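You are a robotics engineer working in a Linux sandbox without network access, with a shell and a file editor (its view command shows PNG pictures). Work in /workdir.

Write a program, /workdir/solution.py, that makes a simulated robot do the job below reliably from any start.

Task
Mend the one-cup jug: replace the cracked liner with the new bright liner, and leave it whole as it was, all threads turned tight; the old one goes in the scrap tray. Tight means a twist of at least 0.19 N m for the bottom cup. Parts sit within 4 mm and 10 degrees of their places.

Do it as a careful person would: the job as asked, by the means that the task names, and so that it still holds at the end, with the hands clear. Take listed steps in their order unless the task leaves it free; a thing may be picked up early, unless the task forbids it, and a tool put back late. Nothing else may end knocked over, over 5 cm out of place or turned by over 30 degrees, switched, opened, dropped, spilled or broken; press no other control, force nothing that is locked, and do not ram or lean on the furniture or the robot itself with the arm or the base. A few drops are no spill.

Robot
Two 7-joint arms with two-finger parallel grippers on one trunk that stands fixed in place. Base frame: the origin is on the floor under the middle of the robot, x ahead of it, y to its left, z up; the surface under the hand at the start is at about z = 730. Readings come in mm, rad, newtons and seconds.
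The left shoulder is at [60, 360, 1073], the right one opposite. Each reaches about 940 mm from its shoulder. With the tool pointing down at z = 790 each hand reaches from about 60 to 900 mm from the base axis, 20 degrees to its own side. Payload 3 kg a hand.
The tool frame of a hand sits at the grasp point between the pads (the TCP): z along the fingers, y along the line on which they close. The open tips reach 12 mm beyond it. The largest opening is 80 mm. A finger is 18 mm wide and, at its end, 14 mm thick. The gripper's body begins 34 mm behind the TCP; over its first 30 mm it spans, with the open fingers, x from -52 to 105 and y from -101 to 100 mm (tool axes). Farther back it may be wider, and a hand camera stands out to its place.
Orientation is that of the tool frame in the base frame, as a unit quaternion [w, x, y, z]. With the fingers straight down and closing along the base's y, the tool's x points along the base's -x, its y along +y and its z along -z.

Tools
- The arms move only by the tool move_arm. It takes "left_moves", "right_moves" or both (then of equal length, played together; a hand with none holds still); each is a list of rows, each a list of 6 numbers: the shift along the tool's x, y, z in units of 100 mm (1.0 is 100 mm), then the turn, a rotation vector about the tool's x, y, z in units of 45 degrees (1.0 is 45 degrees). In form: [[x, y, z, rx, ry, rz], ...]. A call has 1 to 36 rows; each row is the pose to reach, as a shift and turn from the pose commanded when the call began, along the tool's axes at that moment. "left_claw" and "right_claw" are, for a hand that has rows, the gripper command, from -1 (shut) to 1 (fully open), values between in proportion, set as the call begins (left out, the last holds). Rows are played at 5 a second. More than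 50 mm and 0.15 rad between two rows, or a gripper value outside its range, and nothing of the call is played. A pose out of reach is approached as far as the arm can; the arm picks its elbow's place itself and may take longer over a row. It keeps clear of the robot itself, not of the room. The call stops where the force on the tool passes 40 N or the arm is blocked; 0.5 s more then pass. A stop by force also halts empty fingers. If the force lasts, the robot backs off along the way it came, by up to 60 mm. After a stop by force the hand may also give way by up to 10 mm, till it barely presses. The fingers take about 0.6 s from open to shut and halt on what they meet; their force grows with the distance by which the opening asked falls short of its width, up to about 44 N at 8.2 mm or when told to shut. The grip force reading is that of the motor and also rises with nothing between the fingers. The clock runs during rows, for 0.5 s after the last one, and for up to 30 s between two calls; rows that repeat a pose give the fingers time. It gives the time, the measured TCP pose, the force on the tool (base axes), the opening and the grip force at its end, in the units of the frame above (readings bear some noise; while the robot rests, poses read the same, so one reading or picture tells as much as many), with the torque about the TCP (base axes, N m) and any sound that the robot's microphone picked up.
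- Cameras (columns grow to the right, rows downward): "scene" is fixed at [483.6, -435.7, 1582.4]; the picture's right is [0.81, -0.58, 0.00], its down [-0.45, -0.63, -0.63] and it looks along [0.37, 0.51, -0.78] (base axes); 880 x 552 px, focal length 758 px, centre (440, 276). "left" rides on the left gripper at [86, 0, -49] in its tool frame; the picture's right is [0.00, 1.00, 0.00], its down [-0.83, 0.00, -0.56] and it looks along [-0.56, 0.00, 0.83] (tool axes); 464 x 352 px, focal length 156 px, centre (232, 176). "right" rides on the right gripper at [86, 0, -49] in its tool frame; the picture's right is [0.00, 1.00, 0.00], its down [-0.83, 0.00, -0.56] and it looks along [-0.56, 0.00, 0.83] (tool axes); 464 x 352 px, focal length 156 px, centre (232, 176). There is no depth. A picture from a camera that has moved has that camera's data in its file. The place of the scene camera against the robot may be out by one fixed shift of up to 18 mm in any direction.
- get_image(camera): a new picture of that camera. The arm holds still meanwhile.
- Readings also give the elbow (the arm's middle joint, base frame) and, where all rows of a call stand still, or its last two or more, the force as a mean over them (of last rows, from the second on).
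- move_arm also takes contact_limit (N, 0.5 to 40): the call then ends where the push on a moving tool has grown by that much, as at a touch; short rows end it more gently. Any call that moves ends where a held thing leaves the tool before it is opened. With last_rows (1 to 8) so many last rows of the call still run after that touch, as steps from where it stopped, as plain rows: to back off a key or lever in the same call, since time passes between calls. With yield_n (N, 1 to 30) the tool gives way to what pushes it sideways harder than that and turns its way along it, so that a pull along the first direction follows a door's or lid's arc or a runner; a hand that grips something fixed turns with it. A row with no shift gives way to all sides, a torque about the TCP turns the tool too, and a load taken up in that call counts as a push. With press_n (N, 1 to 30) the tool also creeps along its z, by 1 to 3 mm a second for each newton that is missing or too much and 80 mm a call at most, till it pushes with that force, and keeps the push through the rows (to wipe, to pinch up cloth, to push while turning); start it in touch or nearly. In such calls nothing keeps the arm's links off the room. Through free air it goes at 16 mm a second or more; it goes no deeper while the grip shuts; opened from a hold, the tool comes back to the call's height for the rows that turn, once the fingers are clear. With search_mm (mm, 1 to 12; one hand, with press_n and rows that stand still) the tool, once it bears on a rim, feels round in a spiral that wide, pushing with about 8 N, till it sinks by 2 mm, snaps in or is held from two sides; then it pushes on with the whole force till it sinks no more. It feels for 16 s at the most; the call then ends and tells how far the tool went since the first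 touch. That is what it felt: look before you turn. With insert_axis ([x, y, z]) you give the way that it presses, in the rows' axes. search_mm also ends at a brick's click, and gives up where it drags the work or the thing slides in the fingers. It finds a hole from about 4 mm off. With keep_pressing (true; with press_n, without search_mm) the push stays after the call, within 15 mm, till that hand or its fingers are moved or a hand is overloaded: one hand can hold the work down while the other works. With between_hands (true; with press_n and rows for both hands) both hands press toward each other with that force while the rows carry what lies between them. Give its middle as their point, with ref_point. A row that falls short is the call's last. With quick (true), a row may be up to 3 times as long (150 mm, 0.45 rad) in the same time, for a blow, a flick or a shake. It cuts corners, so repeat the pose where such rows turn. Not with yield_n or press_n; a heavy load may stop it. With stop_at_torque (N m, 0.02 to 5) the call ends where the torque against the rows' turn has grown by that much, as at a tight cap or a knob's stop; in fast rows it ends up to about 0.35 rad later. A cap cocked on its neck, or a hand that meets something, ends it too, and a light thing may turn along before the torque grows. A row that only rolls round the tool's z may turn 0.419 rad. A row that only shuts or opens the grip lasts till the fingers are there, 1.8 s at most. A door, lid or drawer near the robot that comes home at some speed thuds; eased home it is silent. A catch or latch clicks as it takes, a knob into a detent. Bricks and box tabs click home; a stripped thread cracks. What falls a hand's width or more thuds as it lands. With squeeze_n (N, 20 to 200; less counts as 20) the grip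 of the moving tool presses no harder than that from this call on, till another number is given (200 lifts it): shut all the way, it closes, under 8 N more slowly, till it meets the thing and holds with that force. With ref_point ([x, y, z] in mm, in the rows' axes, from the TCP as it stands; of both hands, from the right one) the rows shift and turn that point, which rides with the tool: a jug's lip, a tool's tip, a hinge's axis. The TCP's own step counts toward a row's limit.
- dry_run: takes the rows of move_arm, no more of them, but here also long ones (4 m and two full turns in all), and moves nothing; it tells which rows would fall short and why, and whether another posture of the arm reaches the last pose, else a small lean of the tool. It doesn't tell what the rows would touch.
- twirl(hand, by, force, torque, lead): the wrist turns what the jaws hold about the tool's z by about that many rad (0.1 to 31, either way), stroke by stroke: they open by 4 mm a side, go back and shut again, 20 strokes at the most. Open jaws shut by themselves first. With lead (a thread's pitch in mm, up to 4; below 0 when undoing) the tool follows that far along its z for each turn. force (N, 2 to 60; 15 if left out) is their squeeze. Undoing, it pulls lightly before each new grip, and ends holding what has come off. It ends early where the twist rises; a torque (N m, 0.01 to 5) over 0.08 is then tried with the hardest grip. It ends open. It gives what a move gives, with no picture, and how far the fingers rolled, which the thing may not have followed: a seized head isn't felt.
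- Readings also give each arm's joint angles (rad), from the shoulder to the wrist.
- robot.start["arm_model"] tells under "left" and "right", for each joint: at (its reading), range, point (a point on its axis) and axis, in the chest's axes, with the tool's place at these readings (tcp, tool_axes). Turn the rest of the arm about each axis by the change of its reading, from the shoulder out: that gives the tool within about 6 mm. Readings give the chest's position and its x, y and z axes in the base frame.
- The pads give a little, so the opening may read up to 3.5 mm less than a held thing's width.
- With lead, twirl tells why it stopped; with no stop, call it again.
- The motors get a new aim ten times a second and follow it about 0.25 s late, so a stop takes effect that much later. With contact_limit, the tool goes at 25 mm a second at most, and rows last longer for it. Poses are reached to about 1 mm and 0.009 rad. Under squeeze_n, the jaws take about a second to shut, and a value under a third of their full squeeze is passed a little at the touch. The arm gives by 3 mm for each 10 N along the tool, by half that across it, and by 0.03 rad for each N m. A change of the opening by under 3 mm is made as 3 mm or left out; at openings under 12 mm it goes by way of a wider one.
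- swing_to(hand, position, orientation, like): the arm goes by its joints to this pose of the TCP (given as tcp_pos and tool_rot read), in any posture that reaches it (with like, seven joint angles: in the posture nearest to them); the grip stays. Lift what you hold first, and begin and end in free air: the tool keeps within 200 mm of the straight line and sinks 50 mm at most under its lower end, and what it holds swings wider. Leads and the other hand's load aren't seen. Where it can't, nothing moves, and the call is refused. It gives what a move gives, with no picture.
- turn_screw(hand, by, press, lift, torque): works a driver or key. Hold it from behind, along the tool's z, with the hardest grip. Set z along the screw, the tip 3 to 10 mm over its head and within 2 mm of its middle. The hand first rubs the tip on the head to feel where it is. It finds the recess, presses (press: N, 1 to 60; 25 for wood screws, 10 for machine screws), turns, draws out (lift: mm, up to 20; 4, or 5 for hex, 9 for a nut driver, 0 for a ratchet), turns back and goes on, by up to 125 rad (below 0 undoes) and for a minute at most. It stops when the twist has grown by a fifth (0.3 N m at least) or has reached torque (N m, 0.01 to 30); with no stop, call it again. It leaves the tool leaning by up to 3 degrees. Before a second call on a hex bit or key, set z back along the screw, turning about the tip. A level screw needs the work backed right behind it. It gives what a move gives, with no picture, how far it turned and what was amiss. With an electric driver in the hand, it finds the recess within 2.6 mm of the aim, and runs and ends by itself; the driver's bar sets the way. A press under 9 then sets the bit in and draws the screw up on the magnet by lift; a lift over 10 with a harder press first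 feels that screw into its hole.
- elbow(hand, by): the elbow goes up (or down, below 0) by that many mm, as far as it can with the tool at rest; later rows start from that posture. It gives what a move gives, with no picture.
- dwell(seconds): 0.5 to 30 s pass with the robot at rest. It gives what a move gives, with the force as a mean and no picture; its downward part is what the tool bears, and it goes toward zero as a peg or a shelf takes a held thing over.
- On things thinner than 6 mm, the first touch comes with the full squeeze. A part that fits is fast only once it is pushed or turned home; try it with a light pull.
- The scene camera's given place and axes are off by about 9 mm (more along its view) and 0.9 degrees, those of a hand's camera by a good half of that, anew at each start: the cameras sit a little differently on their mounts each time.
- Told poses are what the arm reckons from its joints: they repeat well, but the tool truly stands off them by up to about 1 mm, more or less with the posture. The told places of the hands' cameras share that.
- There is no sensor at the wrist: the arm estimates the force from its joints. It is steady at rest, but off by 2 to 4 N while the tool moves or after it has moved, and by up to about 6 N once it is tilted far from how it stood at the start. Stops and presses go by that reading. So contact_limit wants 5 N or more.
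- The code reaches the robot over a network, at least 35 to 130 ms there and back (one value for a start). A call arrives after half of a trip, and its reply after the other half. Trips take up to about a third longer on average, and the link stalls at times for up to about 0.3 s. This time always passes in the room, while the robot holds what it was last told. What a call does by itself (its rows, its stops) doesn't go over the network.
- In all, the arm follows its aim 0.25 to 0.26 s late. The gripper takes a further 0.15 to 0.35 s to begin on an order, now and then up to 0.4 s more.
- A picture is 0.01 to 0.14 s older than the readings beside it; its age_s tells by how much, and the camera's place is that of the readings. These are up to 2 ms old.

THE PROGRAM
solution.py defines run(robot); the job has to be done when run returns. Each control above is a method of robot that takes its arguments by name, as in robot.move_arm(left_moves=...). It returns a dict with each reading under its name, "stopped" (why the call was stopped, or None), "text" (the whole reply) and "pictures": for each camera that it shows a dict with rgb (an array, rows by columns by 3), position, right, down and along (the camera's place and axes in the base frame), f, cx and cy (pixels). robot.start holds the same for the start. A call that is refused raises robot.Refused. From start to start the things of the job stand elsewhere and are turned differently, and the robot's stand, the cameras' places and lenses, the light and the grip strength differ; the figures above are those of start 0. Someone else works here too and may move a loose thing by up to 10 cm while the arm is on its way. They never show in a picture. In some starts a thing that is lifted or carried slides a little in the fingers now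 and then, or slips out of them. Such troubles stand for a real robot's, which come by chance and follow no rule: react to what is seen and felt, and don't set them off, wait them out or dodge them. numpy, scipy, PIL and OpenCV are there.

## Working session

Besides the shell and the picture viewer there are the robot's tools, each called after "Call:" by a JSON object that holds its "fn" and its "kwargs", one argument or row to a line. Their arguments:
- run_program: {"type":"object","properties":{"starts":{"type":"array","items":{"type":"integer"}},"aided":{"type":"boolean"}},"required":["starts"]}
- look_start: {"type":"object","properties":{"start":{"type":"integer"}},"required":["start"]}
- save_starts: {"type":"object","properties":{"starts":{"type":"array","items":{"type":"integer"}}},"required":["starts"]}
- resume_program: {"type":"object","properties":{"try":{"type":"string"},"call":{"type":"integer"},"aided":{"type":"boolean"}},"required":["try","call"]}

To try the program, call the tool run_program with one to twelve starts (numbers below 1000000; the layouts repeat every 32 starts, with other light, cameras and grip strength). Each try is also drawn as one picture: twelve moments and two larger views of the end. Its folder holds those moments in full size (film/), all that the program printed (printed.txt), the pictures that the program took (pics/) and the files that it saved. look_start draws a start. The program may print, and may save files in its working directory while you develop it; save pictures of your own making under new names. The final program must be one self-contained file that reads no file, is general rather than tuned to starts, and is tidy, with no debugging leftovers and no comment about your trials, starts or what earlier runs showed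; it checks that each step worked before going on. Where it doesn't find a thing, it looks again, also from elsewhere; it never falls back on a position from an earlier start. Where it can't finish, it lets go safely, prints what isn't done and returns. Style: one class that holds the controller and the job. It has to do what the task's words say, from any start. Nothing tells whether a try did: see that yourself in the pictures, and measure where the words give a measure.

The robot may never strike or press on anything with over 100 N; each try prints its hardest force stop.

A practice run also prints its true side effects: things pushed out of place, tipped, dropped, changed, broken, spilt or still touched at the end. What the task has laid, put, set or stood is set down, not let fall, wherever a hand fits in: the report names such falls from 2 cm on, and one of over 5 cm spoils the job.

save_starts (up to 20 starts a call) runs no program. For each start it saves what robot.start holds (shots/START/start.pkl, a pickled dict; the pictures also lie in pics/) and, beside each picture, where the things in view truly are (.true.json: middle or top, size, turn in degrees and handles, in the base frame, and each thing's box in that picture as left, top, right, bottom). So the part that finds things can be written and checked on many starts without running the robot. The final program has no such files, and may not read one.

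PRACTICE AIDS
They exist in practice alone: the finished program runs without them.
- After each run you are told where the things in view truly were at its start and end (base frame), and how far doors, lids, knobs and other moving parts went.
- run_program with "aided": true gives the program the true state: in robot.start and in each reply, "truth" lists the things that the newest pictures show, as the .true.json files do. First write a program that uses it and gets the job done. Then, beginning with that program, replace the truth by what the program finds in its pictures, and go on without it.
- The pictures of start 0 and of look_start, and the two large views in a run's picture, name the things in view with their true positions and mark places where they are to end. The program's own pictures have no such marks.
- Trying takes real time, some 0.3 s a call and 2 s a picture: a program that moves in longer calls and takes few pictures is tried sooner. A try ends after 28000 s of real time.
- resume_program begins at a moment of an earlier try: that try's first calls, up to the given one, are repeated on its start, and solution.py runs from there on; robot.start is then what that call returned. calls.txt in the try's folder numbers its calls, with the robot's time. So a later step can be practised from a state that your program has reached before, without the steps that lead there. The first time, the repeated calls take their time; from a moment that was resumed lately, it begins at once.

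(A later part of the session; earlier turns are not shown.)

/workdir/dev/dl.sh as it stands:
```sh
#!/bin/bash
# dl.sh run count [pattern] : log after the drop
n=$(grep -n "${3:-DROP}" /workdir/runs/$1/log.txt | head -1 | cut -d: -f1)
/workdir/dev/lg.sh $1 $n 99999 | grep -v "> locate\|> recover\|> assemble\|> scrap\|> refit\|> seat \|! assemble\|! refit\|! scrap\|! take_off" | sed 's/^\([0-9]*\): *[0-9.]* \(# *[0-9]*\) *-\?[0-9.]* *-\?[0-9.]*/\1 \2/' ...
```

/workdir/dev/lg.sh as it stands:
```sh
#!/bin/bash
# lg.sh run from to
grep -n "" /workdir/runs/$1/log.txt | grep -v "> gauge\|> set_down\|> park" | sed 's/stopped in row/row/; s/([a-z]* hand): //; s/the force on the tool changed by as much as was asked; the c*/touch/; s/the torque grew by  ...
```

Call:
{"fn": "run_program", "kwargs": {
  "starts": [64,66,68,69,73,78,81,82,84,87,90,93],
  "aided": true
}}

```text
start 64: the program ran to its end; ended at 492 s after 307 calls; force stops 0; side effects: none; picture: runs/060_start64/film.png
truly, at the start (base frame, mm): one-cup jug middle [758.0, 60.0, 802.0], turned -90.0 degrees; bright liner middle [651.0, 188.0, 799.0], turned -21.0 degrees; bottom cup middle [758.0, 80.0, 885.0], turned -90.0 degrees; scrap top [793.0, -166.0, 734.0], turned -73.0 degrees; scrap tray middle [793.0, -166.0, 747.0], turned -73.0 degrees
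truly, at the end (base frame, mm): one-cup jug middle [758.0, 59.0, 802.0], turned -90.0 degrees; bottom cup middle [759.0, 79.0, 885.0], turned -88.0 degrees; cracked liner middle [796.0, -163.0, 758.0], turned 17.0 degrees; scrap top [793.0, -166.0, 734.0], turned -73.0 degrees
plan [('cap', 'assemble', 'left', 'up')]
Setback: the cap slipped out of the fingers.
The jug is mended.
rel yaw 2.0

start 66: the program ran to its end; ended at 475 s after 305 calls; force stops 0; side effects: none; picture: runs/060_start66/film.png
truly, at the start (base frame, mm): one-cup jug middle [758.0, 60.0, 802.0], turned -90.0 degrees; bright liner middle [659.0, 64.0, 799.0], turned -125.0 degrees; bottom cup middle [758.0, 80.0, 885.0], turned -90.0 degrees; scrap top [683.0, -136.0, 734.0], turned -125.0 degrees; scrap tray middle [683.0, -136.0, 747.0], turned -125.0 degrees
truly, at the end (base frame, mm): one-cup jug middle [759.0, 59.0, 802.0], turned -89.0 degrees; bottom cup middle [759.0, 79.0, 885.0], turned -85.0 degrees; cracked liner middle [677.0, -129.0, 758.0], turned -37.0 degrees; scrap tray middle [683.0, -136.0, 747.0], turned -125.0 degrees
plan [('pad', 'assemble', 'left', 'over')]
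Setback: the pad slipped out of the fingers.
The jug is mended.
rel yaw 4.0

start 68: the program ran to its end; ended at 489 s after 294 calls; force stops 0; side effects: none; picture: runs/060_start68/film.png
truly, at the start (base frame, mm): one-cup jug middle [758.0, 110.0, 802.0], turned -90.0 degrees; bright liner middle [692.0, 276.0, 799.0], turned -22.0 degrees; bottom cup middle [758.0, 130.0, 885.0], turned -90.0 degrees; scrap top [701.0, -105.0, 734.0], turned -104.0 degrees; scrap tray middle [701.0, -105.0, 747.0], turned -104.0 degrees
truly, at the end (base frame, mm): one-cup jug middle [758.0, 108.0, 802.0], turned -89.0 degrees; bottom cup middle [758.0, 129.0, 885.0], turned -80.0 degrees; cracked liner middle [704.0, -107.0, 758.0], turned -14.0 degrees; scrap top [701.0, -105.0, 734.0], turned -104.0 degrees
plan [('cup', 'assemble', 'left', 'over')]
Setback: the cup slipped out of the fingers.
The jug is mended.
rel yaw 9.0

start 69: the program ran to its end; ended at 470 s after 315 calls; force stops 0; side effects: none; picture: runs/060_start69/film.png
truly, at the start (base frame, mm): one-cup jug middle [708.0, 10.0, 802.0], turned -90.0 degrees; bright liner middle [728.0, 177.0, 799.0], turned -113.0 degrees; bottom cup middle [708.0, 30.0, 885.0], turned -90.0 degrees; scrap top [793.0, -203.0, 734.0], turned -84.0 degrees; scrap tray middle [793.0, -203.0, 747.0], turned -84.0 degrees
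truly, at the end (base frame, mm): one-cup jug middle [708.0, 9.0, 802.0], turned -90.0 degrees; bottom cup middle [709.0, 30.0, 885.0], turned -89.0 degrees; cracked liner middle [797.0, -199.0, 758.0], turned 8.0 degrees; scrap top [789.0, -204.0, 734.0], turned -84.0 degrees; pump bellows middle [658.0, 475.0, 744.0], turned -90.0 degrees; pump spring middle [733.0, 470.0, 743.0], turned -90.0 degrees
plan [('old liner', 'scrap', 'left', 'up')]
Setback: the old liner slipped out of the fingers.
The jug is mended.
rel yaw 1.0

start 73: the program ran to its end; ended at 493 s after 314 calls; force stops 0; side effects: none; picture: runs/060_start73/film.png
truly, at the start (base frame, mm): one-cup jug middle [758.0, 60.0, 802.0], turned -90.0 degrees; bright liner middle [829.0, 299.0, 799.0], turned -83.0 degrees; bottom cup middle [758.0, 80.0, 885.0], turned -90.0 degrees; scrap top [647.0, -170.0, 734.0], turned -121.0 degrees; scrap tray middle [647.0, -170.0, 747.0], turned -121.0 degrees; pump bellows middle [708.0, 525.0, 744.0], turned -90.0 degrees; pump spring middle [783.0, 520.0, 743.0], turned -90.0 degrees
truly, at the end (base frame, mm): one-cup jug middle [758.0, 58.0, 802.0], turned -89.0 degrees; bottom cup middle [758.0, 79.0, 885.0], turned -87.0 degrees; cracked liner middle [640.0, -164.0, 758.0], turned -32.0 degrees; scrap top [647.0, -170.0, 734.0], turned -121.0 degrees; scrap tray middle [647.0, -170.0, 747.0], turned -121.0 degrees; pump bellows middle [708.0, 525.0, 744.0], turned -90.0 degrees
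plan [('cup', 'assemble', 'left', 'up')]
Setback: the pad slipped out of the fingers.
Setback: the cup slipped out of the fingers.
The jug is mended.
rel yaw 2.0

start 78: the program ran to its end; ended at 460 s after 292 calls; force stops 0; side effects: none; picture: runs/060_start78/film.png
truly, at the start (base frame, mm): one-cup jug middle [758.0, 59.0, 802.0], turned -90.0 degrees; bright liner middle [841.0, 102.0, 799.0], turned -19.0 degrees; bottom cup middle [758.0, 80.0, 885.0], turned -90.0 degrees; scrap top [720.0, -194.0, 734.0], turned -74.0 degrees; scrap tray middle [720.0, -194.0, 747.0], turned -74.0 degrees
truly, at the end (base frame, mm): one-cup jug middle [759.0, 59.0, 802.0], turned -89.0 degrees; bottom cup middle [759.0, 79.0, 885.0], turned -77.0 degrees; cracked liner middle [718.0, -191.0, 758.0], turned 13.0 degrees; scrap top [720.0, -194.0, 734.0], turned -74.0 degrees; scrap tray middle [720.0, -194.0, 747.0], turned -74.0 degrees
plan [('cup', 'take_off', 'left', 'up')]
Setback: the cup slipped out of the fingers.
The jug is mended.
rel yaw 12.0

start 81: the program ran to its end; ended at 482 s after 294 calls; force stops 0; side effects: none; picture: runs/060_start81/film.png
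truly, at the start (base frame, mm): one-cup jug middle [808.0, 109.0, 802.0], turned -90.0 degrees; bright liner middle [804.0, 286.0, 799.0], turned -153.0 degrees; bottom cup middle [808.0, 130.0, 885.0], turned -90.0 degrees; scrap top [675.0, -114.0, 734.0], turned -101.0 degrees; scrap tray middle [675.0, -114.0, 747.0], turned -101.0 degrees
truly, at the end (base frame, mm): one-cup jug middle [808.0, 108.0, 802.0], turned -89.0 degrees; bottom cup middle [808.0, 129.0, 885.0], turned -88.0 degrees; cracked liner middle [665.0, -115.0, 758.0], turned -11.0 degrees; scrap top [675.0, -114.0, 734.0], turned -101.0 degrees; scrap tray middle [675.0, -114.0, 747.0], turned -101.0 degrees
plan [('pad', 'take_off', 'left', 'up')]
Setback: the pad slipped out of the fingers.
The jug is mended.
rel yaw 1.0

start 82: the program ran to its end; ended at 501 s after 317 calls; force stops 0; side effects: none; picture: runs/060_start82/film.png
truly, at the start (base frame, mm): one-cup jug middle [758.0, 10.0, 802.0], turned -90.0 degrees; bright liner middle [683.0, 279.0, 799.0], turned 158.0 degrees; bottom cup middle [758.0, 30.0, 885.0], turned -90.0 degrees; scrap top [736.0, -201.0, 734.0], turned -64.0 degrees; scrap tray middle [736.0, -201.0, 747.0], turned -64.0 degrees; pump bellows middle [708.0, 475.0, 744.0], turned -90.0 degrees
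truly, at the end (base frame, mm): one-cup jug middle [758.0, 8.0, 802.0], turned -89.0 degrees; bottom cup middle [758.0, 29.0, 885.0], turned -85.0 degrees; cracked liner middle [730.0, -202.0, 758.0], turned 26.0 degrees; scrap top [736.0, -201.0, 734.0], turned -64.0 degrees; scrap tray middle [736.0, -201.0, 747.0], turned -64.0 degrees
plan [('new liner', 'assemble', 'left', 'up')]
Setback: the new liner slipped out of the fingers.
The jug is mended.
rel yaw 4.0

start 84: the program ran to its end; ended at 485 s after 312 calls; force stops 0; side effects: none; picture: runs/060_start84/film.png
truly, at the start (base frame, mm): one-cup jug middle [758.0, 160.0, 802.0], turned -90.0 degrees; bright liner middle [746.0, 385.0, 799.0], turned -6.0 degrees; bottom cup middle [758.0, 180.0, 885.0], turned -90.0 degrees; scrap top [721.0, -20.0, 734.0], turned -100.0 degrees; scrap tray middle [721.0, -20.0, 747.0], turned -100.0 degrees
truly, at the end (base frame, mm): one-cup jug middle [758.0, 158.0, 802.0], turned -89.0 degrees; bottom cup middle [758.0, 179.0, 885.0], turned -86.0 degrees; cracked liner middle [726.0, -19.0, 757.0], turned -10.0 degrees; scrap top [721.0, -20.0, 734.0], turned -100.0 degrees
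plan [('cap', 'assemble', 'left', 'over')]
Setback: the cap slipped out of the fingers.
The jug is mended.
rel yaw 3.0

start 87: the program ran to its end; ended at 884 s after 700 calls; force stops 0; side effects: none; picture: runs/060_start87/film.png
truly, at the start (base frame, mm): one-cup jug middle [708.0, 10.0, 802.0], turned -90.0 degrees; bright liner middle [732.0, 171.0, 799.0], turned -24.0 degrees; bottom cup middle [708.0, 30.0, 885.0], turned -90.0 degrees; scrap top [662.0, -166.0, 734.0], turned -95.0 degrees; scrap tray middle [662.0, -166.0, 747.0], turned -95.0 degrees
truly, at the end (base frame, mm): one-cup jug middle [709.0, 9.0, 802.0], turned -90.0 degrees; bottom cup middle [709.0, 29.0, 885.0], turned 92.0 degrees; cracked liner middle [664.0, -167.0, 758.0], turned 176.0 degrees; scrap top [662.0, -169.0, 734.0], turned -94.0 degrees; scrap tray middle [662.0, -169.0, 747.0], turned -94.0 degrees
plan [('new liner', 'assemble', 'left', 'over')]
Setback: the old liner slipped out of the fingers.
Setback: the old liner cannot be brought to the tray.
Setback: the new liner slipped out of the fingers.
Setback: the cup slipped out of the fingers.
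The jug is mended.
rel yaw 182.0

start 90: the program ran to its end; ended at 503 s after 320 calls; force stops 0; side effects: none; picture: runs/060_start90/film.png
truly, at the start (base frame, mm): one-cup jug middle [708.0, 9.0, 802.0], turned -90.0 degrees; bright liner middle [778.0, 160.0, 799.0], turned -55.0 degrees; bottom cup middle [708.0, 30.0, 885.0], turned -90.0 degrees; scrap top [670.0, -176.0, 734.0], turned -79.0 degrees; pump bellows middle [658.0, 475.0, 744.0], turned -90.0 degrees; scrap tray middle [670.0, -176.0, 747.0], turned -79.0 degrees; pump spring middle [733.0, 470.0, 743.0], turned -90.0 degrees
truly, at the end (base frame, mm): one-cup jug middle [709.0, 8.0, 802.0], turned -90.0 degrees; bottom cup middle [709.0, 29.0, 885.0], turned -87.0 degrees; cracked liner middle [672.0, -171.0, 757.0], turned 11.0 degrees; scrap top [670.0, -176.0, 734.0], turned -79.0 degrees; pump bellows middle [658.0, 475.0, 744.0], turned -90.0 degrees; scrap tray middle [670.0, -176.0, 747.0], turned -79.0 degrees; pump spring middle [733.0, 470.0, 743.0], turned -90.0 degrees
plan [('old liner', 'scrap', 'right', 'over')]
Setback: the old liner slipped out of the fingers.
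The jug is mended.
rel yaw 3.0

start 93: the program ran to its end; ended at 277 s after 212 calls; force stops 0; side effects: none; picture: runs/060_start93/film.png
truly, at the start (base frame, mm): one-cup jug middle [758.0, 60.0, 802.0], turned -90.0 degrees; bright liner middle [842.0, 222.0, 799.0], turned 61.0 degrees; bottom cup middle [758.0, 80.0, 885.0], turned -90.0 degrees; scrap top [735.0, -148.0, 734.0], turned -94.0 degrees; scrap tray middle [735.0, -148.0, 747.0], turned -94.0 degrees
truly, at the end (base frame, mm): one-cup jug middle [766.0, 63.0, 802.0], turned -63.0 degrees; bright liner middle [842.0, 222.0, 799.0], turned 61.0 degrees; centring ring middle [757.0, 82.0, 868.0], turned -62.0 degrees; pressure pad middle [608.0, 126.0, 738.0], turned -63.0 degrees; bottom cup middle [608.0, 277.0, 764.0], turned 119.0 degrees; cracked liner middle [757.0, 82.0, 823.0], turned -63.0 degrees; scrap top [735.0, -148.0, 734.0], turned -94.0 degrees; pump bellows middle [708.0, 525.0, 744.0], turned -90.0 degrees
plan [('cap', 'take_off', 'left', 'over')]
Setback: the cap slipped out of the fingers.
Stopped: the cap is nowhere to be seen. Not done: take off the cap, lay the old liner in the tray, put the jug together, tighten the cup.
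rel yaw 182.0
```

```bash
cd /workdir && ls && ls src dev && cat dev/build.sh && wc -l src/*.py && dev/dl.sh 060_start93 60
```

```text
dev
pics
runs
shots
solution.py
src
start0
dev:
base.py
build.sh
c1.py
c2.py
c3.py
c4.py
col.py
ctr
db.py
dl.sh
drop.py
e1.py
e10.py
e11.py
e12.py
e13.py
e14.py
e15.py
e16.py
e17.py
e18.py
e19.py
e2.py
e20.py
e21.py
e3.py
e4.py
e5.py
e6.py
e7.py
e8.py
e9.py
final_053.py
lay.py
lg.sh
mont.py
off.py
p1.py
pm.py
res.py
show.py
spy.py
t1.py
t10.py
t11.py
t12.py
t13.py
t14.py
t15.py
t2.py
t3.py
t4.py
t5.py
t6.py
t7.py
t8.py
t9.py
vt.py

src:
10_head.py
20_control.py
30_vision.py
40_plan.py
50_job.py
#!/bin/bash
cd /workdir; cat src/[1-5]0_*.py "$@" > solution.py; python3 -c "import ast;ast.parse(open('/workdir/solution.py').read())"; wc -l solution.py
  136 src/10_head.py
  124 src/20_control.py
  306 src/30_vision.py
  146 src/40_plan.py
  352 src/50_job.py
 1064 total
66 #107 DROP ('cap', 'take_off', 'left', 'over') [723.7 76.4 919.5]
67 #110 ! park left ('the cap slipped out of the fingers')
70 #112 fit cap [24] q 0.00 [757.9 81.4 890. ] moved [0. 0. 0.] err [ 0.9 -0.6 0. ] tt 0 (stale) 
71 #112 ! confirm left cap ('the cap is not where it was')
72 #112 seated cap False
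74 #116 identify cap [25, 26] q 0.00 [0. 0. 0.] axis [0. 0. 1.] err [-757. -82. -890.] tt 0 (stale)
75 #120 identify cap [27, 28] q 0.00 [0. 0. 0.] axis [0. 0. 1.] err [-757. -82. -890.] tt 0 (stale)
76 #124 identify cap [29, 30] q 0.00 [0. 0. 0.] axis [0. 0. 1.] err [-757. -82. -890.] tt 0 (stale)
77 #128 identify cap [31, 32] q 0.08 [714.8 145.5 946.4] axis [0.2 0.3 0.9] err [-42.2 63.5 56.4] tt 0 (stale)
78 #132 identify cap [33, 34] q 0.09 [623.5 234.3 946.4] axis [0.5 0.7 0.6] err [-133.5 152.3 56.4] tt 0 (stale)
79 #136 identify cap [35, 36] q 0.00 [0. 0. 0.] axis [0. 0. 1.] err [-757. -82. -890.] tt 0 (stale)
80 #140 identify cap [37, 38] q 0.13 [629.7 142.6 944.1] axis [0.1 0.5 0.8] err [-127.3 60.6 54.1] tt 0 (stale)
81 #144 identify cap [39, 40] q 0.00 [0. 0. 0.] axis [0. 0. 1.] err [-757. -82. -890.] tt 0 (stale)
82 #149 identify cap [41, 42] q 0.00 [0. 0. 0.] axis [0. 0. 1.] err [-757. -82. -890.] tt 0 (stale)
83 #154 identify cap [43, 44] q 0.29 [568.9 271.6 919.6] axis [ 1. -0.1 -0.3] err [-188.1 189.6 29.6] tt 0 (stale)
84 #158 identify cap [45, 46] q 0.00 [0. 0. 0.] axis [0. 0. 1.] err [-757. -82. -890.] tt 0 (stale)
85 #163 identify cap [47, 48] q 0.00 [0. 0. 0.] axis [0. 0. 1.] err [-757. -82. -890.] tt 0 (stale)
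86 #168 identify cap [49, 50] q 0.00 [0. 0. 0.] axis [0. 0. 1.] err [-757. -82. -890.] tt 0 (stale)
87 #172 identify cap [51, 52] q 0.15 [648.1 274.3 871.2] axis [-0. 0. 1.] err [-108.9 192.3 -18.8] tt 0 (stale)
88 #176 identify cap [53, 54] q 0.00 [0. 0. 0.] axis [0. 0. 1.] err [-757. -82. -890.] tt 0 (stale)
89 #181 identify cap [55, 56] q 0.00 [0. 0. 0.] axis [0. 0. 1.] err [-757. -82. -890.] tt 0 (stale)
90 #186 identify cap [57, 58] q 0.00 [0. 0. 0.] axis [0. 0. 1.] err [-757. -82. -890.] tt 0 (stale)
91 #191 identify cap [59, 60] q 0.00 [0. 0. 0.] axis [0. 0. 1.] err [-757. -82. -890.] tt 0 (stale)
92 #196 identify cap [61, 62] q 0.00 [0. 0. 0.] axis [0. 0. 1.] err [-757. -82. -890.] tt 0 (stale)
93 #201 identify cap [63, 64] q 0.00 [0. 0. 0.] axis [0. 0. 1.] err [-757. -82. -890.] tt 0 (stale)
94 #206 identify cap [65, 66] q 0.00 [0. 0. 0.] axis [0. 0. 1.] err [-757. -82. -890.] tt 0 (stale)
95 #211 identify cap [67, 68] q 0.00 [0. 0. 0.] axis [0. 0. 1.] err [-757. -82. -890.] tt 0 (stale)
96 #211 ! locate cap RuntimeError('the cap is nowhere to be seen')
97 #211 ! recover RuntimeError('the cap is nowhere to be seen')
98 #211 > leave
```

```bash
cd /workdir && cat src/10_head.py src/20_control.py
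```

```text
"""Mend the one-cup jug.

The left hand takes off the bottom cup, the pressure pad and the tip cap, draws the cracked liner out through the
centring ring and passes it to the right hand, which lays it in the scrap tray. The left hand then puts in the
bright liner, refits the parts and turns the cup tight. A part that is moved or slips is looked for, stood up again
if need be, and the step is begun anew. Lengths are in mm and angles in degrees, in the base frame.
"""
import collections
import contextlib
import itertools

import cv2
import numpy as np
from scipy.optimize import least_squares
from scipy.signal import fftconvolve
from scipy.spatial import ConvexHull
from scipy.spatial.transform import Rotation

Setback = InterruptedError  # a step went wrong and is begun again
GiveUp = RuntimeError       # the job cannot be finished

X, Y, Z = UPRIGHT = np.eye(3)
norm = np.linalg.norm


def turn(axis, degrees):
    return Rotation.from_rotvec(np.radians(degrees) * np.asarray(axis, float)).as_matrix()


def tool(yaw=0, lean=0, roll=0):
    """A hand that points down, turned by yaw, leant about its closing line (camera up) and rolled sideways."""
    return turn(Z, yaw) @ turn(Y, 180 + lean) @ turn(X, roll)


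def heading(vector):
    return np.degrees(np.arctan2(vector[1], vector[0]))


def wrap(degrees):
    return (degrees + 180) % 360 - 180


def unit(vector):
    return vector / max(norm(vector), 1e-9)


def at(point, z):
    return np.array([point[0], point[1], z], float)


def apart(one, other):
    return norm(at(one, 0) - at(other, 0))


def best(results):
    """Of some results that each begin with a score, the highest."""
    return max(results, key=lambda result: result[0])


def circle(radius, count=48):
    angle = np.linspace(0, 2 * np.pi, count, endpoint=False)
    return radius * np.c_[np.cos(angle), np.sin(angle), np.zeros(count)]


def lathe(*profile):
    """Points on a turned solid, from pairs of height and radius."""
    return np.vstack([circle(radius) + height * Z for height, radius in profile])


def grid(xs, ys, zs):
    return np.stack(np.meshgrid(xs, ys, zs, indexing="ij"), axis=-1).reshape(-1, 3).astype(float)


# The robot. Each wrist turns about equally far to both sides of its middle yaw.
OTHER = {"left": "right", "right": "left"}
SHOULDER = {"left": np.array([60, 360, 1073]), "right": np.array([60, -360, 1073])}
HOME = {"left": np.array([470, 340, 1060]), "right": np.array([470, -340, 1060])}
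MIDDLE_YAW = {"left": -60, "right": 60}
EASY_POSTURE = [0, 0, 0, 2.1, 0, 1.1, 0]
FINGER = np.vstack([grid((-9, 0, 9), (0, thick / 2, thick), [z]) for z, thick in ((12, 14), (-8, 14), (-21, 22))])
PALM = np.vstack([grid((-20, 0, 20), np.linspace(-101, 101, 21), [-34]),
                  grid((-32, 32), np.linspace(-101, 101, 21), (-64, -100)),
                  grid((-52, -40), range(-40, 41, 20), (-43, -100)), grid((45, 60, 75, 90, 102), (-15, 0, 15), [-41]),
                  circle(50, 16) - 110 * Z, circle(55, 16) - 210 * Z])

# The work place: heights, and the stand with the jug in it about the jug's axis. The leaflet's shelf is behind it.
TABLE, TRAY_FLOOR, LOOK_FROM = 730.0, 734.0, 1020.0
STAND = [grid((-62, 62), (-74, 74), [742]), lathe((828, 55)), lathe((862, 31)), grid((-38, 38), (-76, 0), [850])]
SHELF_BEHIND, SHELF_TOP, LEAFLET_SLOPE, WORK_RADIUS = 152, 840, 1.39, 400
BETWEEN_ARMS = np.array([520, -40, 0])
RING_BERTH = 1.7  # the finger tips keep so much higher over the ring, as they would take it along with a liner

# Outlines about each thing's middle, with the closed end along +z.
LINER = lathe((-69, 18.5), (-32, 23.5), (48, 23.5), (56, 19.5), (61, 8))
GLEAM = np.array([(-69, 13), (-56, 13), (-36, 19.5), (55, 19.5), (61, 8), (62, 2), (69, 2)])  # its bright middle
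SHAPE = {
    "cup": lathe((-34.2, 33), (19, 33), (34.2, 25.5)),
    "pad": lathe((-8, 18), (-7, 19), (7, 19), (8, 18)),
    "cap": lathe((-6, 7), (5.3, 7), (6, 6.3)),
    "ring": lathe((-5.5, 29), (5, 29), (5.5, 28.5)),
    "old liner": LINER,
    "new liner": LINER,
    "tray": np.vstack([corner + circle(6, 12) for corner in grid((-89, 89), (-49, 49), (-17.5, 17.5))]),
}

# A part is held at a point `along` its axis, `depth` beyond the TCP or up to `slack` more, and the fingers then read
# between `least` and its width (the ring is soft). `seat` is the height of its middle on the jug, where it goes over
# the part named by `over`. It is parked so far `aside` of the jug. The cup sinks to CUP_TIGHT as it is turned.
Part = collections.namedtuple("Part", "width least along depth slack squeeze seat over aside")
PART = {
    "cup": Part(width=66, least=50, along=5, depth=0, slack=12, squeeze=30, seat=892, over="ring", aside=200),
    "pad": Part(width=38, least=28, along=0, depth=7, slack=4.5, squeeze=20, seat=892, over="cap", aside=70),
    "cap": Part(width=14, least=9, along=0, depth=7.5, slack=4.2, squeeze=20, seat=890, over="ring", aside=-10),
    "ring": Part(width=58, least=15, along=0, depth=7.5, slack=4, squeeze=20, seat=867.5, over=None, aside=0),
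    "old liner": Part(width=47, least=35, along=45.5, depth=8, slack=12, squeeze=30, seat=823, over="ring", aside=-60),
    "new liner": Part(width=47, least=35, along=45.5, depth=8, slack=12, squeeze=30, seat=823, over="ring", aside=130),
}
ASSEMBLY = ("ring", "new liner", "ring", "cap", "pad", "cup")  # the ring is checked again once the liner has passed
BORED = ("pad", "cap")  # their two ends have the same outline, but one has a bore
CUP_TIGHT, PITCH, TIGHT_TWIST = 884.5, 3.0, 0.5
OUTLINE = 48  # points at which an outline is compared with a picture


class JugMender:
    """The controller and the job."""

    def __init__(self, robot):
        self.robot = robot
        self.state = robot.start
        self.mount = {hand: np.zeros(6) for hand in OTHER}  # how each camera sits off its told place and axes
        self.jug = None    # the jug's axis
        self.things = {}   # middle and turn of each thing that is not in a hand
        self.load = {}     # for a hand that holds a thing: its name, and its middle and turn in the tool's frame
        self.tumbled = {}  # things that may lie any way up, with the views in which they were found
        self.fitted = 0    # how many parts of the assembly are back in the jug
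        self.setbacks = 0

    # ---------------------------------------------------------------- moving

    def pose(self, hand):
        w, x, y, z = self.state[hand + "_tool_rot"]
        return np.array(self.state[hand + "_tcp_pos"], float), Rotation.from_quat([x, y, z, w]).as_matrix()

    def play(self, hand, rows, **options):
        """Plays rows and tells whether they were stopped. A load that is gone is a setback."""
        self.state = self.robot.move_arm(**{hand + "_moves": np.asarray(rows, float).tolist()}, **options)
        stopped = self.state["stopped"] or ""
        if hand in self.load:
            name = self.load[hand][0]
            if "left the tool" in stopped or self.state[hand + "_width"] < PART[name].least:
                self.unload(hand)
                self.tumbled[name] = []
                raise Setback(f"the {name} slipped out of the fingers")
        return bool(stopped)

    def unload(self, hand):
        position, rot = self.pose(hand)
        name, offset, turned = self.load.pop(hand)
        self.things[name] = position + rot @ offset, rot @ turned

    def jaws(self, hand, opening, **options):
        self.play(hand, np.zeros((3, 6)), **{hand + "_claw": min(opening / 40 - 1, 1)}, **options)

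    def grip(self, hand, name, squeeze=None):
        """Shuts the fingers and tells whether it is the part that they hold; if not, they open again."""
        part = PART[name]
        self.jaws(hand, 0, squeeze_n=squeeze or part.squeeze)
        if part.least < self.state[hand + "_width"] < part.width + 1.2:
            return True
        self.jaws(hand, part.width + 20)
        return False

    @staticmethod
    def angles(hand, rot):
        """A tool's turn as a swing from pointing down (x, y) and a yaw within the wrist's range (z)."""
        swing = unit(np.cross(-Z, rot[:, 2])) * np.degrees(np.arccos(np.clip(-rot[2, 2], -1, 1)))
        yaw = heading(-turn(swing, -1) @ rot[:, 0])
        return at(swing, MIDDLE_YAW[hand] + wrap(yaw - MIDDLE_YAW[hand]))

    def path(self, hand, position, rot, step):
        start, first = self.pose(hand)
        begin = self.angles(hand, first)
        change = self.angles(hand, rot) - begin
        count = int(max(norm(position - start) / step, (norm(change[:2]) + abs(change[2])) / 7.5)) + 1
        shares = np.arange(1, count + 1)[:, None] / count
        return [(place, turn(at(angles, 0), 1) @ tool(angles[2]))
                for place, angles in zip(start + shares * (position - start), begin + shares * change)]

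    def rows(self, hand, poses):
        start, first = self.pose(hand)
        return [[*((position - start) @ first / 100).tolist(),
                 *(Rotation.from_matrix(first.T @ rot).as_rotvec() / (np.pi / 4)).tolist()] for position, rot in poses]

    def move(self, hand, position, rot=None, opening=None):
        """Goes straight to a pose through free air."""
        rot = self.pose(hand)[1] if rot is None else rot
        poses = self.path(hand, position, rot, 20 if hand in self.load else 35)
        claw = {} if opening is None else {hand + "_claw": min(opening / 40 - 1, 1)}
        for k in range(0, len(poses), 22):
            rows = self.rows(hand, poses[k:k + 22])
            if self.play(hand, rows + rows[-1:], **claw):
                raise Setback(f"the {hand} hand was stopped on its way")
        if norm(self.pose(hand)[0] - position) > 8:
            raise Setback(f"the {hand} hand fell short")

    def feel(self, hand, position, rot, step=2.5):
        """Goes to a pose or to a touch, and tells how far above the pose the hand has ended."""
        step = max(step, norm(position - self.pose(hand)[0]) / 34)
        rows = self.rows(hand, self.path(hand, position, rot, step))
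        self.play(hand, rows + rows[-1:], contact_limit=7)
        return self.pose(hand)[0][2] - position[2]

    def lower(self, hand, position, rot, allowance, step=2.5):
        """Like feel, but tries once more after an early touch, as the force reading drifts on the move."""
        if self.feel(hand, position, rot, step) > allowance:
            self.move(hand, self.pose(hand)[0] + 4 * Z, rot)
            self.feel(hand, position, rot, step)
        return self.pose(hand)[0][2] - position[2]

    def roll(self, degrees, step=20, lead=0, **options):
        """Rolls the left hand clockwise about its own axis, sinking by lead for each turn."""
        angles = np.linspace(0, degrees, int(abs(degrees) / step) + 2)[1:]
        return self.play("left", [[0, 0, lead * angle / 36000, 0, 0, angle / 45] for angle in angles], **options)

    def cruising_height(self, hand, rot):
        """The height at which the hand and its load pass over everything while they turn to rot."""
        points = self.hand_points(80)
        if hand in self.load:
            points = np.vstack([points, self.load_points(hand)])
        hang = max(-(points @ turned[2]).min() for _, turned in self.path(hand, self.pose(hand)[0], rot, 20))
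        tops = [self.points(name)[:, 2].max() for name in self.things if name not in self.tumbled]
        return max([875, *tops]) + 22 + hang

    def cruise(self, hand, position, rot, opening=None):
        """Goes up, across and down to a pose."""
        start, height = self.pose(hand)[0], self.cruising_height(hand, rot)
        if start[2] < height - 5:
            self.move(hand, at(start, height))
        self.move(hand, at(position, max(height, position[2])), rot, opening)
        if position[2] < height - 1:
            self.move(hand, position, rot)

    def twisted(self, hand):
        """Whether the arm's shoulder has wound itself up, as it does in the course of many moves."""
        return abs(self.state[hand + "_joint angles"][0]) > 1.4

    def withdraw(self, hand):
        """Takes an empty hand home and untwists its arm."""
        if hand not in self.load and norm(self.pose(hand)[0] - HOME[hand]) > 20:
            self.cruise(hand, HOME[hand], tool())
            if self.twisted(hand):
                self.state = self.robot.swing_to(hand=hand, position=HOME[hand].tolist(), orientation=[0, 0, 1, 0],
                                                 like=EASY_POSTURE)

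    def travel(self, hand, position, rot, opening=None):
        """Cruises to a pose, with the other hand out of the way."""
        self.withdraw(OTHER[hand])
        if self.twisted(hand):
            self.withdraw(hand)
        self.cruise(hand, position, rot, opening)
```

```bash
cd /workdir && cat src/30_vision.py
```

```text
    # ---------------------------------------------------------------- seeing

    def look(self, hand):
        """A picture balanced so that the grey table reads 1, with its camera's data."""
        picture = self.robot.get_image(camera=hand)["pictures"][hand]
        rgb = np.asarray(picture["rgb"], np.float32)
        upper = rgb[:220].reshape(-1, 3)
        grey = upper[np.ptp(upper, axis=1) <= 0.08 * upper.sum(axis=1)]
        level = np.percentile(grey if len(grey) > 500 else upper, 60, axis=0).astype(np.float32)
        return {"hand": hand, "rgb": rgb / np.maximum(level, 1), "position": np.array(picture["position"], float),
                "axes": np.array([picture["right"], picture["down"], picture["along"]], float),
                "f": picture["f"], "middle": np.array([picture["cx"], picture["cy"]]) - 0.5}

    @staticmethod
    def coloured(name, rgb):
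        """Which of these pixels have the thing's colour."""
        total = rgb.sum(axis=-1) + 0.03
        light, red, yellow = total / 3, (rgb[..., 0] - rgb[..., 1]) / total, (rgb[..., 1] - rgb[..., 2]) / total
        tint = np.hypot(red, yellow)
        return {
            "cup": (light < 0.45) & (tint * light < 0.04),
            "pad": (yellow > 0.15) & (red < 0.11) & (light > 0.25),
            "cap": (red > 0.22) & (light > 0.2),
            "tray": (red > 0.24) & (light > 0.15),
            "ring": (red < -0.09) & (yellow < -0.06) & (light > 0.2),
            "old liner": ((abs(red - 0.065) < 0.055) & (abs(yellow - 0.04) < 0.033)
                          & (red + yellow > 0.04) & (light > 0.3)),
            "table": (light > 0.55) & (light < 1.4) & (tint < 0.035),
        }[name]

    def camera(self, view):
        """Place and axes of a view's camera, corrected for how it sits on its mount."""
        mount = self.mount[view["hand"]]
        return view["position"] + mount[:3] @ view["axes"], Rotation.from_rotvec(mount[3:]).as_matrix() @ view["axes"]

    def project(self, view, points):
        position, axes = self.camera(view)
        local = (points - position) @ axes.T
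        return view["f"] * local[..., :2] / np.maximum(local[..., 2:], 5) + view["middle"]

    @staticmethod
    def sample(view, pixels):
        """Colours at a table of pixel places; those outside the picture are not numbers."""
        return cv2.remap(view["rgb"], pixels.astype(np.float32), None, cv2.INTER_LINEAR, borderValue=(np.nan,) * 3)

    def colours(self, view, points):
        return self.sample(view, self.project(view, points)[None])[0]

    def edges(self, view, name, centre, rot, reach):
        """Pairs points of the expected outline with the edge of the thing's colour, within reach pixels across it.

        Gives the points (in the thing's axes), the outline's normals and the edges' places along those normals.
        """
        pixels = self.project(view, centre + SHAPE[name] @ rot.T)
        loop = ConvexHull(pixels, qhull_options="QJ").vertices
        loop = np.append(loop, loop[0])
        sides = np.diff(pixels[loop], axis=0)
        run = np.append(0, np.cumsum(norm(sides, axis=1)))
        stations = (np.arange(OUTLINE) + 0.5) / OUTLINE * run[-1]
        points = np.column_stack([np.interp(stations, run, column) for column in SHAPE[name][loop].T])
        normals = sides[np.searchsorted(run, stations) - 1][:, ::-1] * [1, -1]
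        normals /= norm(normals, axis=1, keepdims=True)
        expected = self.project(view, centre + points @ rot.T)
        offsets = np.arange(-reach - 3, reach + 3.1, 0.5)
        rgb = self.sample(view, expected[:, None] + offsets[:, None] * normals[:, None])
        inside = np.cumsum(self.coloured(name, rgb), axis=1)
        k = np.arange(6, len(offsets) - 6)
        step = (2 * inside[:, k] - inside[:, k - 5] - inside[:, k + 5]) / 5
        peak = np.argmax(step - 0.1 * np.abs(offsets[k]) / reach, axis=1)
        rows = np.arange(OUTLINE)
        across = rgb[rows[:, None], k[peak, None] + np.arange(-4, 6)]
        contrast = across[:, 0] - across[:, -1]
        share = np.einsum("nkc,nc->nk", across - across[:, -1:], contrast) / (np.sum(contrast ** 2, 1)[:, None] + 1e-6)
        shift = offsets[k[peak] - 4] + 0.5 * (share.clip(0, 1).sum(axis=1) - 0.5)
        found = (step[rows, peak] >= 0.7) & np.isfinite(shift)
        return points[found], normals[found], (np.sum(expected * normals, axis=1) + shift)[found]

    def fit(self, name, views, centre, rot, shift=(10, 10, 0), spin=(0, 0, 0), tune=False):
        """Lays the thing's outline on the views. Gives the share of outline that agrees, its middle and its turn.

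        It may shift and spin by about so much along the base's axes; tune also adjusts the camera's mount.
        """
        hand = views[0]["hand"]
        scale, mount = np.r_[shift, spin, [5.0 * tune] * 3, [0.01 * tune] * 3], self.mount[hand]
        guess = np.zeros(np.count_nonzero(scale))

        def apply(guess):
            change = scale.copy()
            change[scale > 0] *= guess
            self.mount[hand] = mount + change[6:]
            return centre + change[:3], turn(change[3:6], 1) @ rot

        def misses(guess, pairs):
            middle, turned = apply(guess)
            return np.concatenate([np.sum(self.project(view, middle + points @ turned.T) * normals, axis=1) - places
                                   for view, (points, normals, places) in zip(views, pairs)])

        for reach in (14, 10, 5, 3, 3):
            pairs = [self.edges(view, name, *apply(guess), reach) for view in views]
            guess = least_squares(lambda g: np.r_[misses(g, pairs), 0.5 * g], guess, f_scale=0.2 * reach, xtol=1e-3,
                                  loss="soft_l1" if reach > 3 else "cauchy", ftol=1e-3, max_nfev=12).x
        blur = 3 if name == "old liner" else 1.5  # its edge mirrors what is round it
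        return np.exp(-(misses(guess, pairs) / blur) ** 2).sum() / (OUTLINE * len(views)), *apply(guess)

    def sight_lines(self, view, name):
        """For each patch of the thing's colour: the direction to it, and its radius as seen from 1 mm away."""
        position, axes = self.camera(view)
        mask = self.coloured(name, cv2.GaussianBlur(view["rgb"], (3, 3), 0)).astype(np.uint8)
        mask = cv2.morphologyEx(mask, cv2.MORPH_CLOSE, np.ones((3, 3)))
        if name != "old liner":
            cv2.drawContours(mask, cv2.findContours(mask, cv2.RETR_EXTERNAL, cv2.CHAIN_APPROX_NONE)[0], -1, 1, -1)
        size = int(np.ptp(SHAPE[name], axis=0).min() / 10) * 2 + 1
        mask = cv2.morphologyEx(mask, cv2.MORPH_OPEN, cv2.getStructuringElement(cv2.MORPH_ELLIPSE, (size, size)))
        _, _, stats, middles = cv2.connectedComponentsWithStats(mask)
        for area, pixel in zip(stats[1:, cv2.CC_STAT_AREA], middles[1:]):
            local = unit(np.append((pixel - view["middle"]) / view["f"], 1))
            yield local @ axes, np.sqrt(area / np.pi * local[2] ** 3) / view["f"]

    def likeness(self, name, views, centre, rot):
        """A quick measure of a pose: how much of the thing's colour is within its outline and not round it."""
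        shares = []
        for view in views:
            pixels, middle = self.project(view, centre + SHAPE[name] @ rot.T), self.project(view, centre)
            rim = cv2.convexHull(pixels.astype(np.float32))[:, 0] - middle
            shares.append(self.coloured(name, self.sample(view, middle + np.multiply.outer((0.75, 1.3), rim))).mean(1))
        return np.mean(shares, axis=0) @ [1, -1]

    def level(self, name, centre, rot):
        """The height of a thing's middle if it rests on the jug, in the tray or on the table."""
        if self.jug is None:
            return CUP_TIGHT
        if rot is UPRIGHT and apart(centre, self.jug) < 15:
            return PART[name].seat
        in_tray = name != "tray" and self.outside(self.footprint(self.points("tray")), centre) < 0
        return (TRAY_FLOOR if in_tray else TABLE) - (SHAPE[name] @ rot[2]).min()

    def guesses(self, name, views):
        """For each patch of the thing's colour and each way that it may rest: likeness, middle and turn."""
        origin, sizes = self.camera(views[-1])[0], np.sort(np.ptp(SHAPE[name], axis=0)) / 2
        rots, raised = [UPRIGHT], np.zeros(1)
        if name == "tray":
            rots = [turn(Z, yaw) for yaw in range(0, 180, 20)]
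        elif name in self.tumbled:
            rots += [turn(Z, yaw) @ turn(Y, 90) for yaw in range(0, 360, 20)] + [turn(Y, 180)] * (name == "cup")
            raised = np.arange(0, 165, 8)
        for (ray, span), rot in itertools.product(self.sight_lines(views[-1], name), rots):
            ranges = (self.level(name, np.zeros(3), rot) + raised - origin[2]) / ray[2]
            fitting = (ranges < 600) & (ranges * span > 0.6 * sizes[0]) & (ranges * span < 1.5 * sizes[1:].mean())
            if fitting.any():
                yield best((self.likeness(name, views, centre, rot), centre, rot)
                           for centre in origin + np.outer(ranges[fitting], ray))

    def flatten(self, views, centre, span, step):
        """A level square of points, whether each is within the work place, and the views laid onto it."""
        steps = np.arange(-span, span + 1, step)
        plane = centre + grid(steps, steps, [0]).reshape(len(steps), -1, 3)
        distance = norm((plane - self.jug)[..., :2], axis=-1)
        allowed = (plane[..., 0] < self.jug[0] + SHELF_BEHIND - 15) & (distance > 60) & (distance < WORK_RADIUS)
        return plane, allowed, [np.nan_to_num(self.sample(view, self.project(view, plane)), nan=1) for view in views]

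    def dome(self, views, around, span, height=851):
        """Finds the standing mirror liner by the rim of its top, which all views have to show in one place."""
        plane, allowed, pictures = self.flatten(views, at(around, height), span + 25, 1)
        spokes, scores = np.add.outer(np.arange(-25, 26), 1j * np.arange(-25, 26)), []
        rim = np.exp(-2j * np.angle(spokes)) * np.clip(3.25 - abs(abs(spokes) - 21.75), 0, 1)
        for rgb in pictures:
            slope = np.tensordot([1, 1j], np.gradient(cv2.GaussianBlur(rgb.mean(axis=2), (0, 0), 1)), 1)
            scores.append(fftconvolve(slope ** 2 / (abs(slope) ** 2 + 0.001), rim / abs(rim).sum(), "same").real)
        allowed &= cv2.blur(np.float32(self.coloured("cup", pictures[-1])), (31, 31)) < 0.8
        score = scores[-1] * (cv2.dilate(scores[0], np.ones((11, 11))) > 0.3) * allowed
        peak = plane[score >= 0.95 * score.max()]
        return score.max(), at(np.median(peak, axis=0), TABLE - LINER[:, 2].min()), UPRIGHT

    def gleam(self, views, around):
        """Finds the mirror liner on its side, as a bright shape on the table with a narrow neck."""
        plane, allowed, pictures = self.flatten(views, at(around, TABLE + 23.5), 300, 2)
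        lights = [rgb.min(axis=2).clip(0.7, None) for rgb in pictures]
        contrast = np.mean([np.clip((light - cv2.GaussianBlur(light, (0, 0), 6)) / 0.15, -1, 1) for light in lights], 0)
        spokes, results = np.add.outer(np.arange(-80, 81, 2), 1j * np.arange(-80, 81, 2)), []
        for yaw in range(0, 360, 5):
            local = -spokes * np.exp(-1j * np.radians(yaw))
            shape = np.clip((np.interp(local.real, *GLEAM.T, left=-9, right=-9) - abs(local.imag)) / 3 + 0.5, 0, 1)
            shape -= cv2.GaussianBlur(shape, (0, 0), 3)
            score = fftconvolve(contrast, 1.2 * shape / abs(shape).sum(), "same") * allowed
            results.append((score.max(), plane.reshape(-1, 3)[score.argmax()], turn(Z, yaw) @ turn(Y, 90)))
        return best(results)

    def jug_filled(self, view):
        """Whether a liner hides the far inside of the ring."""
        wall = at(self.jug + 24 * unit(at(self.jug - view["position"], 0)), PART["ring"].seat) + circle(2)
        return self.coloured("ring", self.colours(view, wall)).mean() < 0.3

    def propped(self, name, centre, rot):
        """Whether a thing in this pose has something to lean on."""
        points = centre + SHAPE[name] @ rot.T
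        return points[:, 2].min() > TABLE - 5 and any(self.outside(footprint, points).min() < 5
                                                      for footprint, _, _ in self.obstacles(name))

    def identify(self, name, views, *expected):
        """The thing's pose that agrees best with the views, with the measure of that agreement."""
        if name == "new liner":
            standing = self.dome(views, views[-1]["position"], 260)
            return best([standing, self.gleam(views, views[-1]["position"])]) if name in self.tumbled else standing
        results, unsure = [], 0 if self.mount[views[0]["hand"]].any() else 8
        guesses = sorted(self.guesses(name, views), key=lambda guess: -guess[0] - 0.2 * abs(guess[2][2, 2]))[:6]
        for centre, rot in [*expected, *(guess[1:] for guess in guesses if guess[0] > 0.2)]:
            level, spin = self.level(name, centre, rot), 20 * (name == "tray" or abs(rot[2, 2]) < 0.9)
            if abs(centre[2] - level) < 18:
                results.append(self.fit(name, views, at(centre, level), rot, (10, 10, unsure), (0, 0, spin)))
            if name in self.tumbled:
                agreement, centre, rot = self.fit(name, views, centre, rot, (10, 10, 10), (15, 15, 15))
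                if self.propped(name, centre, rot):
                    results.append((agreement - 0.2, centre, rot))  # to lean on something is the less likely way
        results = [result for result in results if self.jug is None or apart(result[1], self.jug) < WORK_RADIUS]
        agreement, centre, rot = best([(0, np.zeros(3), UPRIGHT), *results])
        if name in BORED and rot[:, 2] @ self.things[name][1][:, 2] < -0.5:
            rot = rot @ turn(Y, 180)
        return agreement, centre, rot

    def stereo(self, hand, spot):
        """Two views of a spot from side by side, as nearly above it as the arm can reach."""
        position = self.within(hand, at(spot + 36 * X, LOOK_FROM))
        aside = self.within(hand, position + np.copysign(80, SHOULDER[hand][1] - position[1]) * Y)
        self.travel(hand, aside, tool(), None if hand in self.load else 80)
        first = self.look(hand)
        self.move(hand, position, tool())
        return [first, self.look(hand)]

    def locate(self, name, near=None):
        """Finds a thing: where it was last or is likely to be, and failing that all over the table."""
        near = self.things[name][0] if near is None else near
        elsewhere = sorted(grid((380, 540, 700), range(-400, 561, 160), [0]), key=lambda spot: apart(spot, near))
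        for spot in [near] + elsewhere:
            for _ in range(3):
                views = self.stereo("right" if name == "tray" or spot[1] < -130 else "left", spot)
                agreement, centre, rot = self.identify(name, views)
                if agreement < 0.4:
                    if name in self.things and name != "tray":
                        self.tumbled[name] = []
                    break
                if apart(centre, spot) < 100:
                    self.things[name] = centre, rot
                    if name in self.tumbled:
                        self.tumbled[name] = views
                    return
                spot = centre
        raise GiveUp(f"the {name} is nowhere to be seen")

    def orbit(self, hand, centre):
        """Views of a thing from all round."""
        views = []
        for yaw in MIDDLE_YAW[hand] * np.arange(-1, 3):
            self.travel(hand, at(self.within(hand, centre), 955 if yaw else LOOK_FROM), tool(yaw))
            views.append(self.look(hand))
        return views

    def calibrate(self, hand, name, height):
        """Finds how the hand's camera sits, and the exact place of a level thing whose height is known."""
        centre, rot = self.things.pop(name)
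        self.mount[hand] = np.zeros(6)
        self.things[name] = at(centre, height), turn(Z, heading(rot[:, 0]))
        agreement, *pose = self.fit(name, self.orbit(hand, centre), *self.things.pop(name),
                                    spin=(0, 0, 20 * (name == "tray")), tune=True)
        if agreement < 0.55:
            self.mount[hand] = np.zeros(6)
            raise Setback(f"the views of the {name} do not agree")
        self.things[name] = tuple(pose)

    def confirm(self, hand, name, least=0.4):
        """Looks at a thing from close by, corrects its place and tells whether that was about right."""
        view, (centre, rot) = self.look(hand), self.things[name]
        if "liner" in name and self.on_jug(name):
            result = self.jug_filled(view), centre, rot
        elif name == "new liner" and rot[2, 2] > 0.97:
            result = self.dome([view], centre, 14, height=855)
        elif name in self.tumbled:
            result = self.identify(name, self.tumbled[name] + [view], (centre, rot))
        else:
            result = self.fit(name, [view], centre, rot, spin=(0, 0, 20 * (name == "tray")))
        agreement, seen, turned = result
        if agreement < least:
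            raise Setback(f"the {name} is not where it was")
        if name in BORED:
            turned = self.closed_end(view, name, seen, turned)
        self.things[name] = seen, turned
        return apart(seen, centre) < 6 and turned[:, 2] @ rot[:, 2] > 0.97

    def closed_end(self, view, name, centre, rot):
        """The part's turn with the right end closed, going by whether a face that is in view has a dark bore."""
        facing = rot[:, 2] @ unit(self.camera(view)[0] - centre)
        if abs(facing) < 0.35:
            return rot
        rot = rot if facing > 0 else rot @ turn(Y, 180)
        face, radius = centre + rot[:, 2] * SHAPE[name][:, 2].max(), PART[name].width / 2
        middle, rim = (self.colours(view, face + circle(share * radius) @ rot.T).mean(axis=1) for share in (0.2, 0.7))
        return rot @ turn(Y, 180) if middle.mean() < 0.85 * np.median(rim) else rot

    def gauge(self, hand):
        """Looks how far the load has slid down in the fingers, and gives the view."""
        view, (position, rot), (name, offset, turned) = self.look(hand), self.pose(hand), self.load[hand]
        if name in ("cup", "pad", "cap") and (rot @ turned)[2, 2] > 0.97:
            agreement, centre, _ = self.fit(name, [view], position + rot @ offset, rot @ turned, (0, 0, 5))
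            if agreement > 0.3:
                self.load[hand] = name, (centre - position) @ rot, turned
        return view
```

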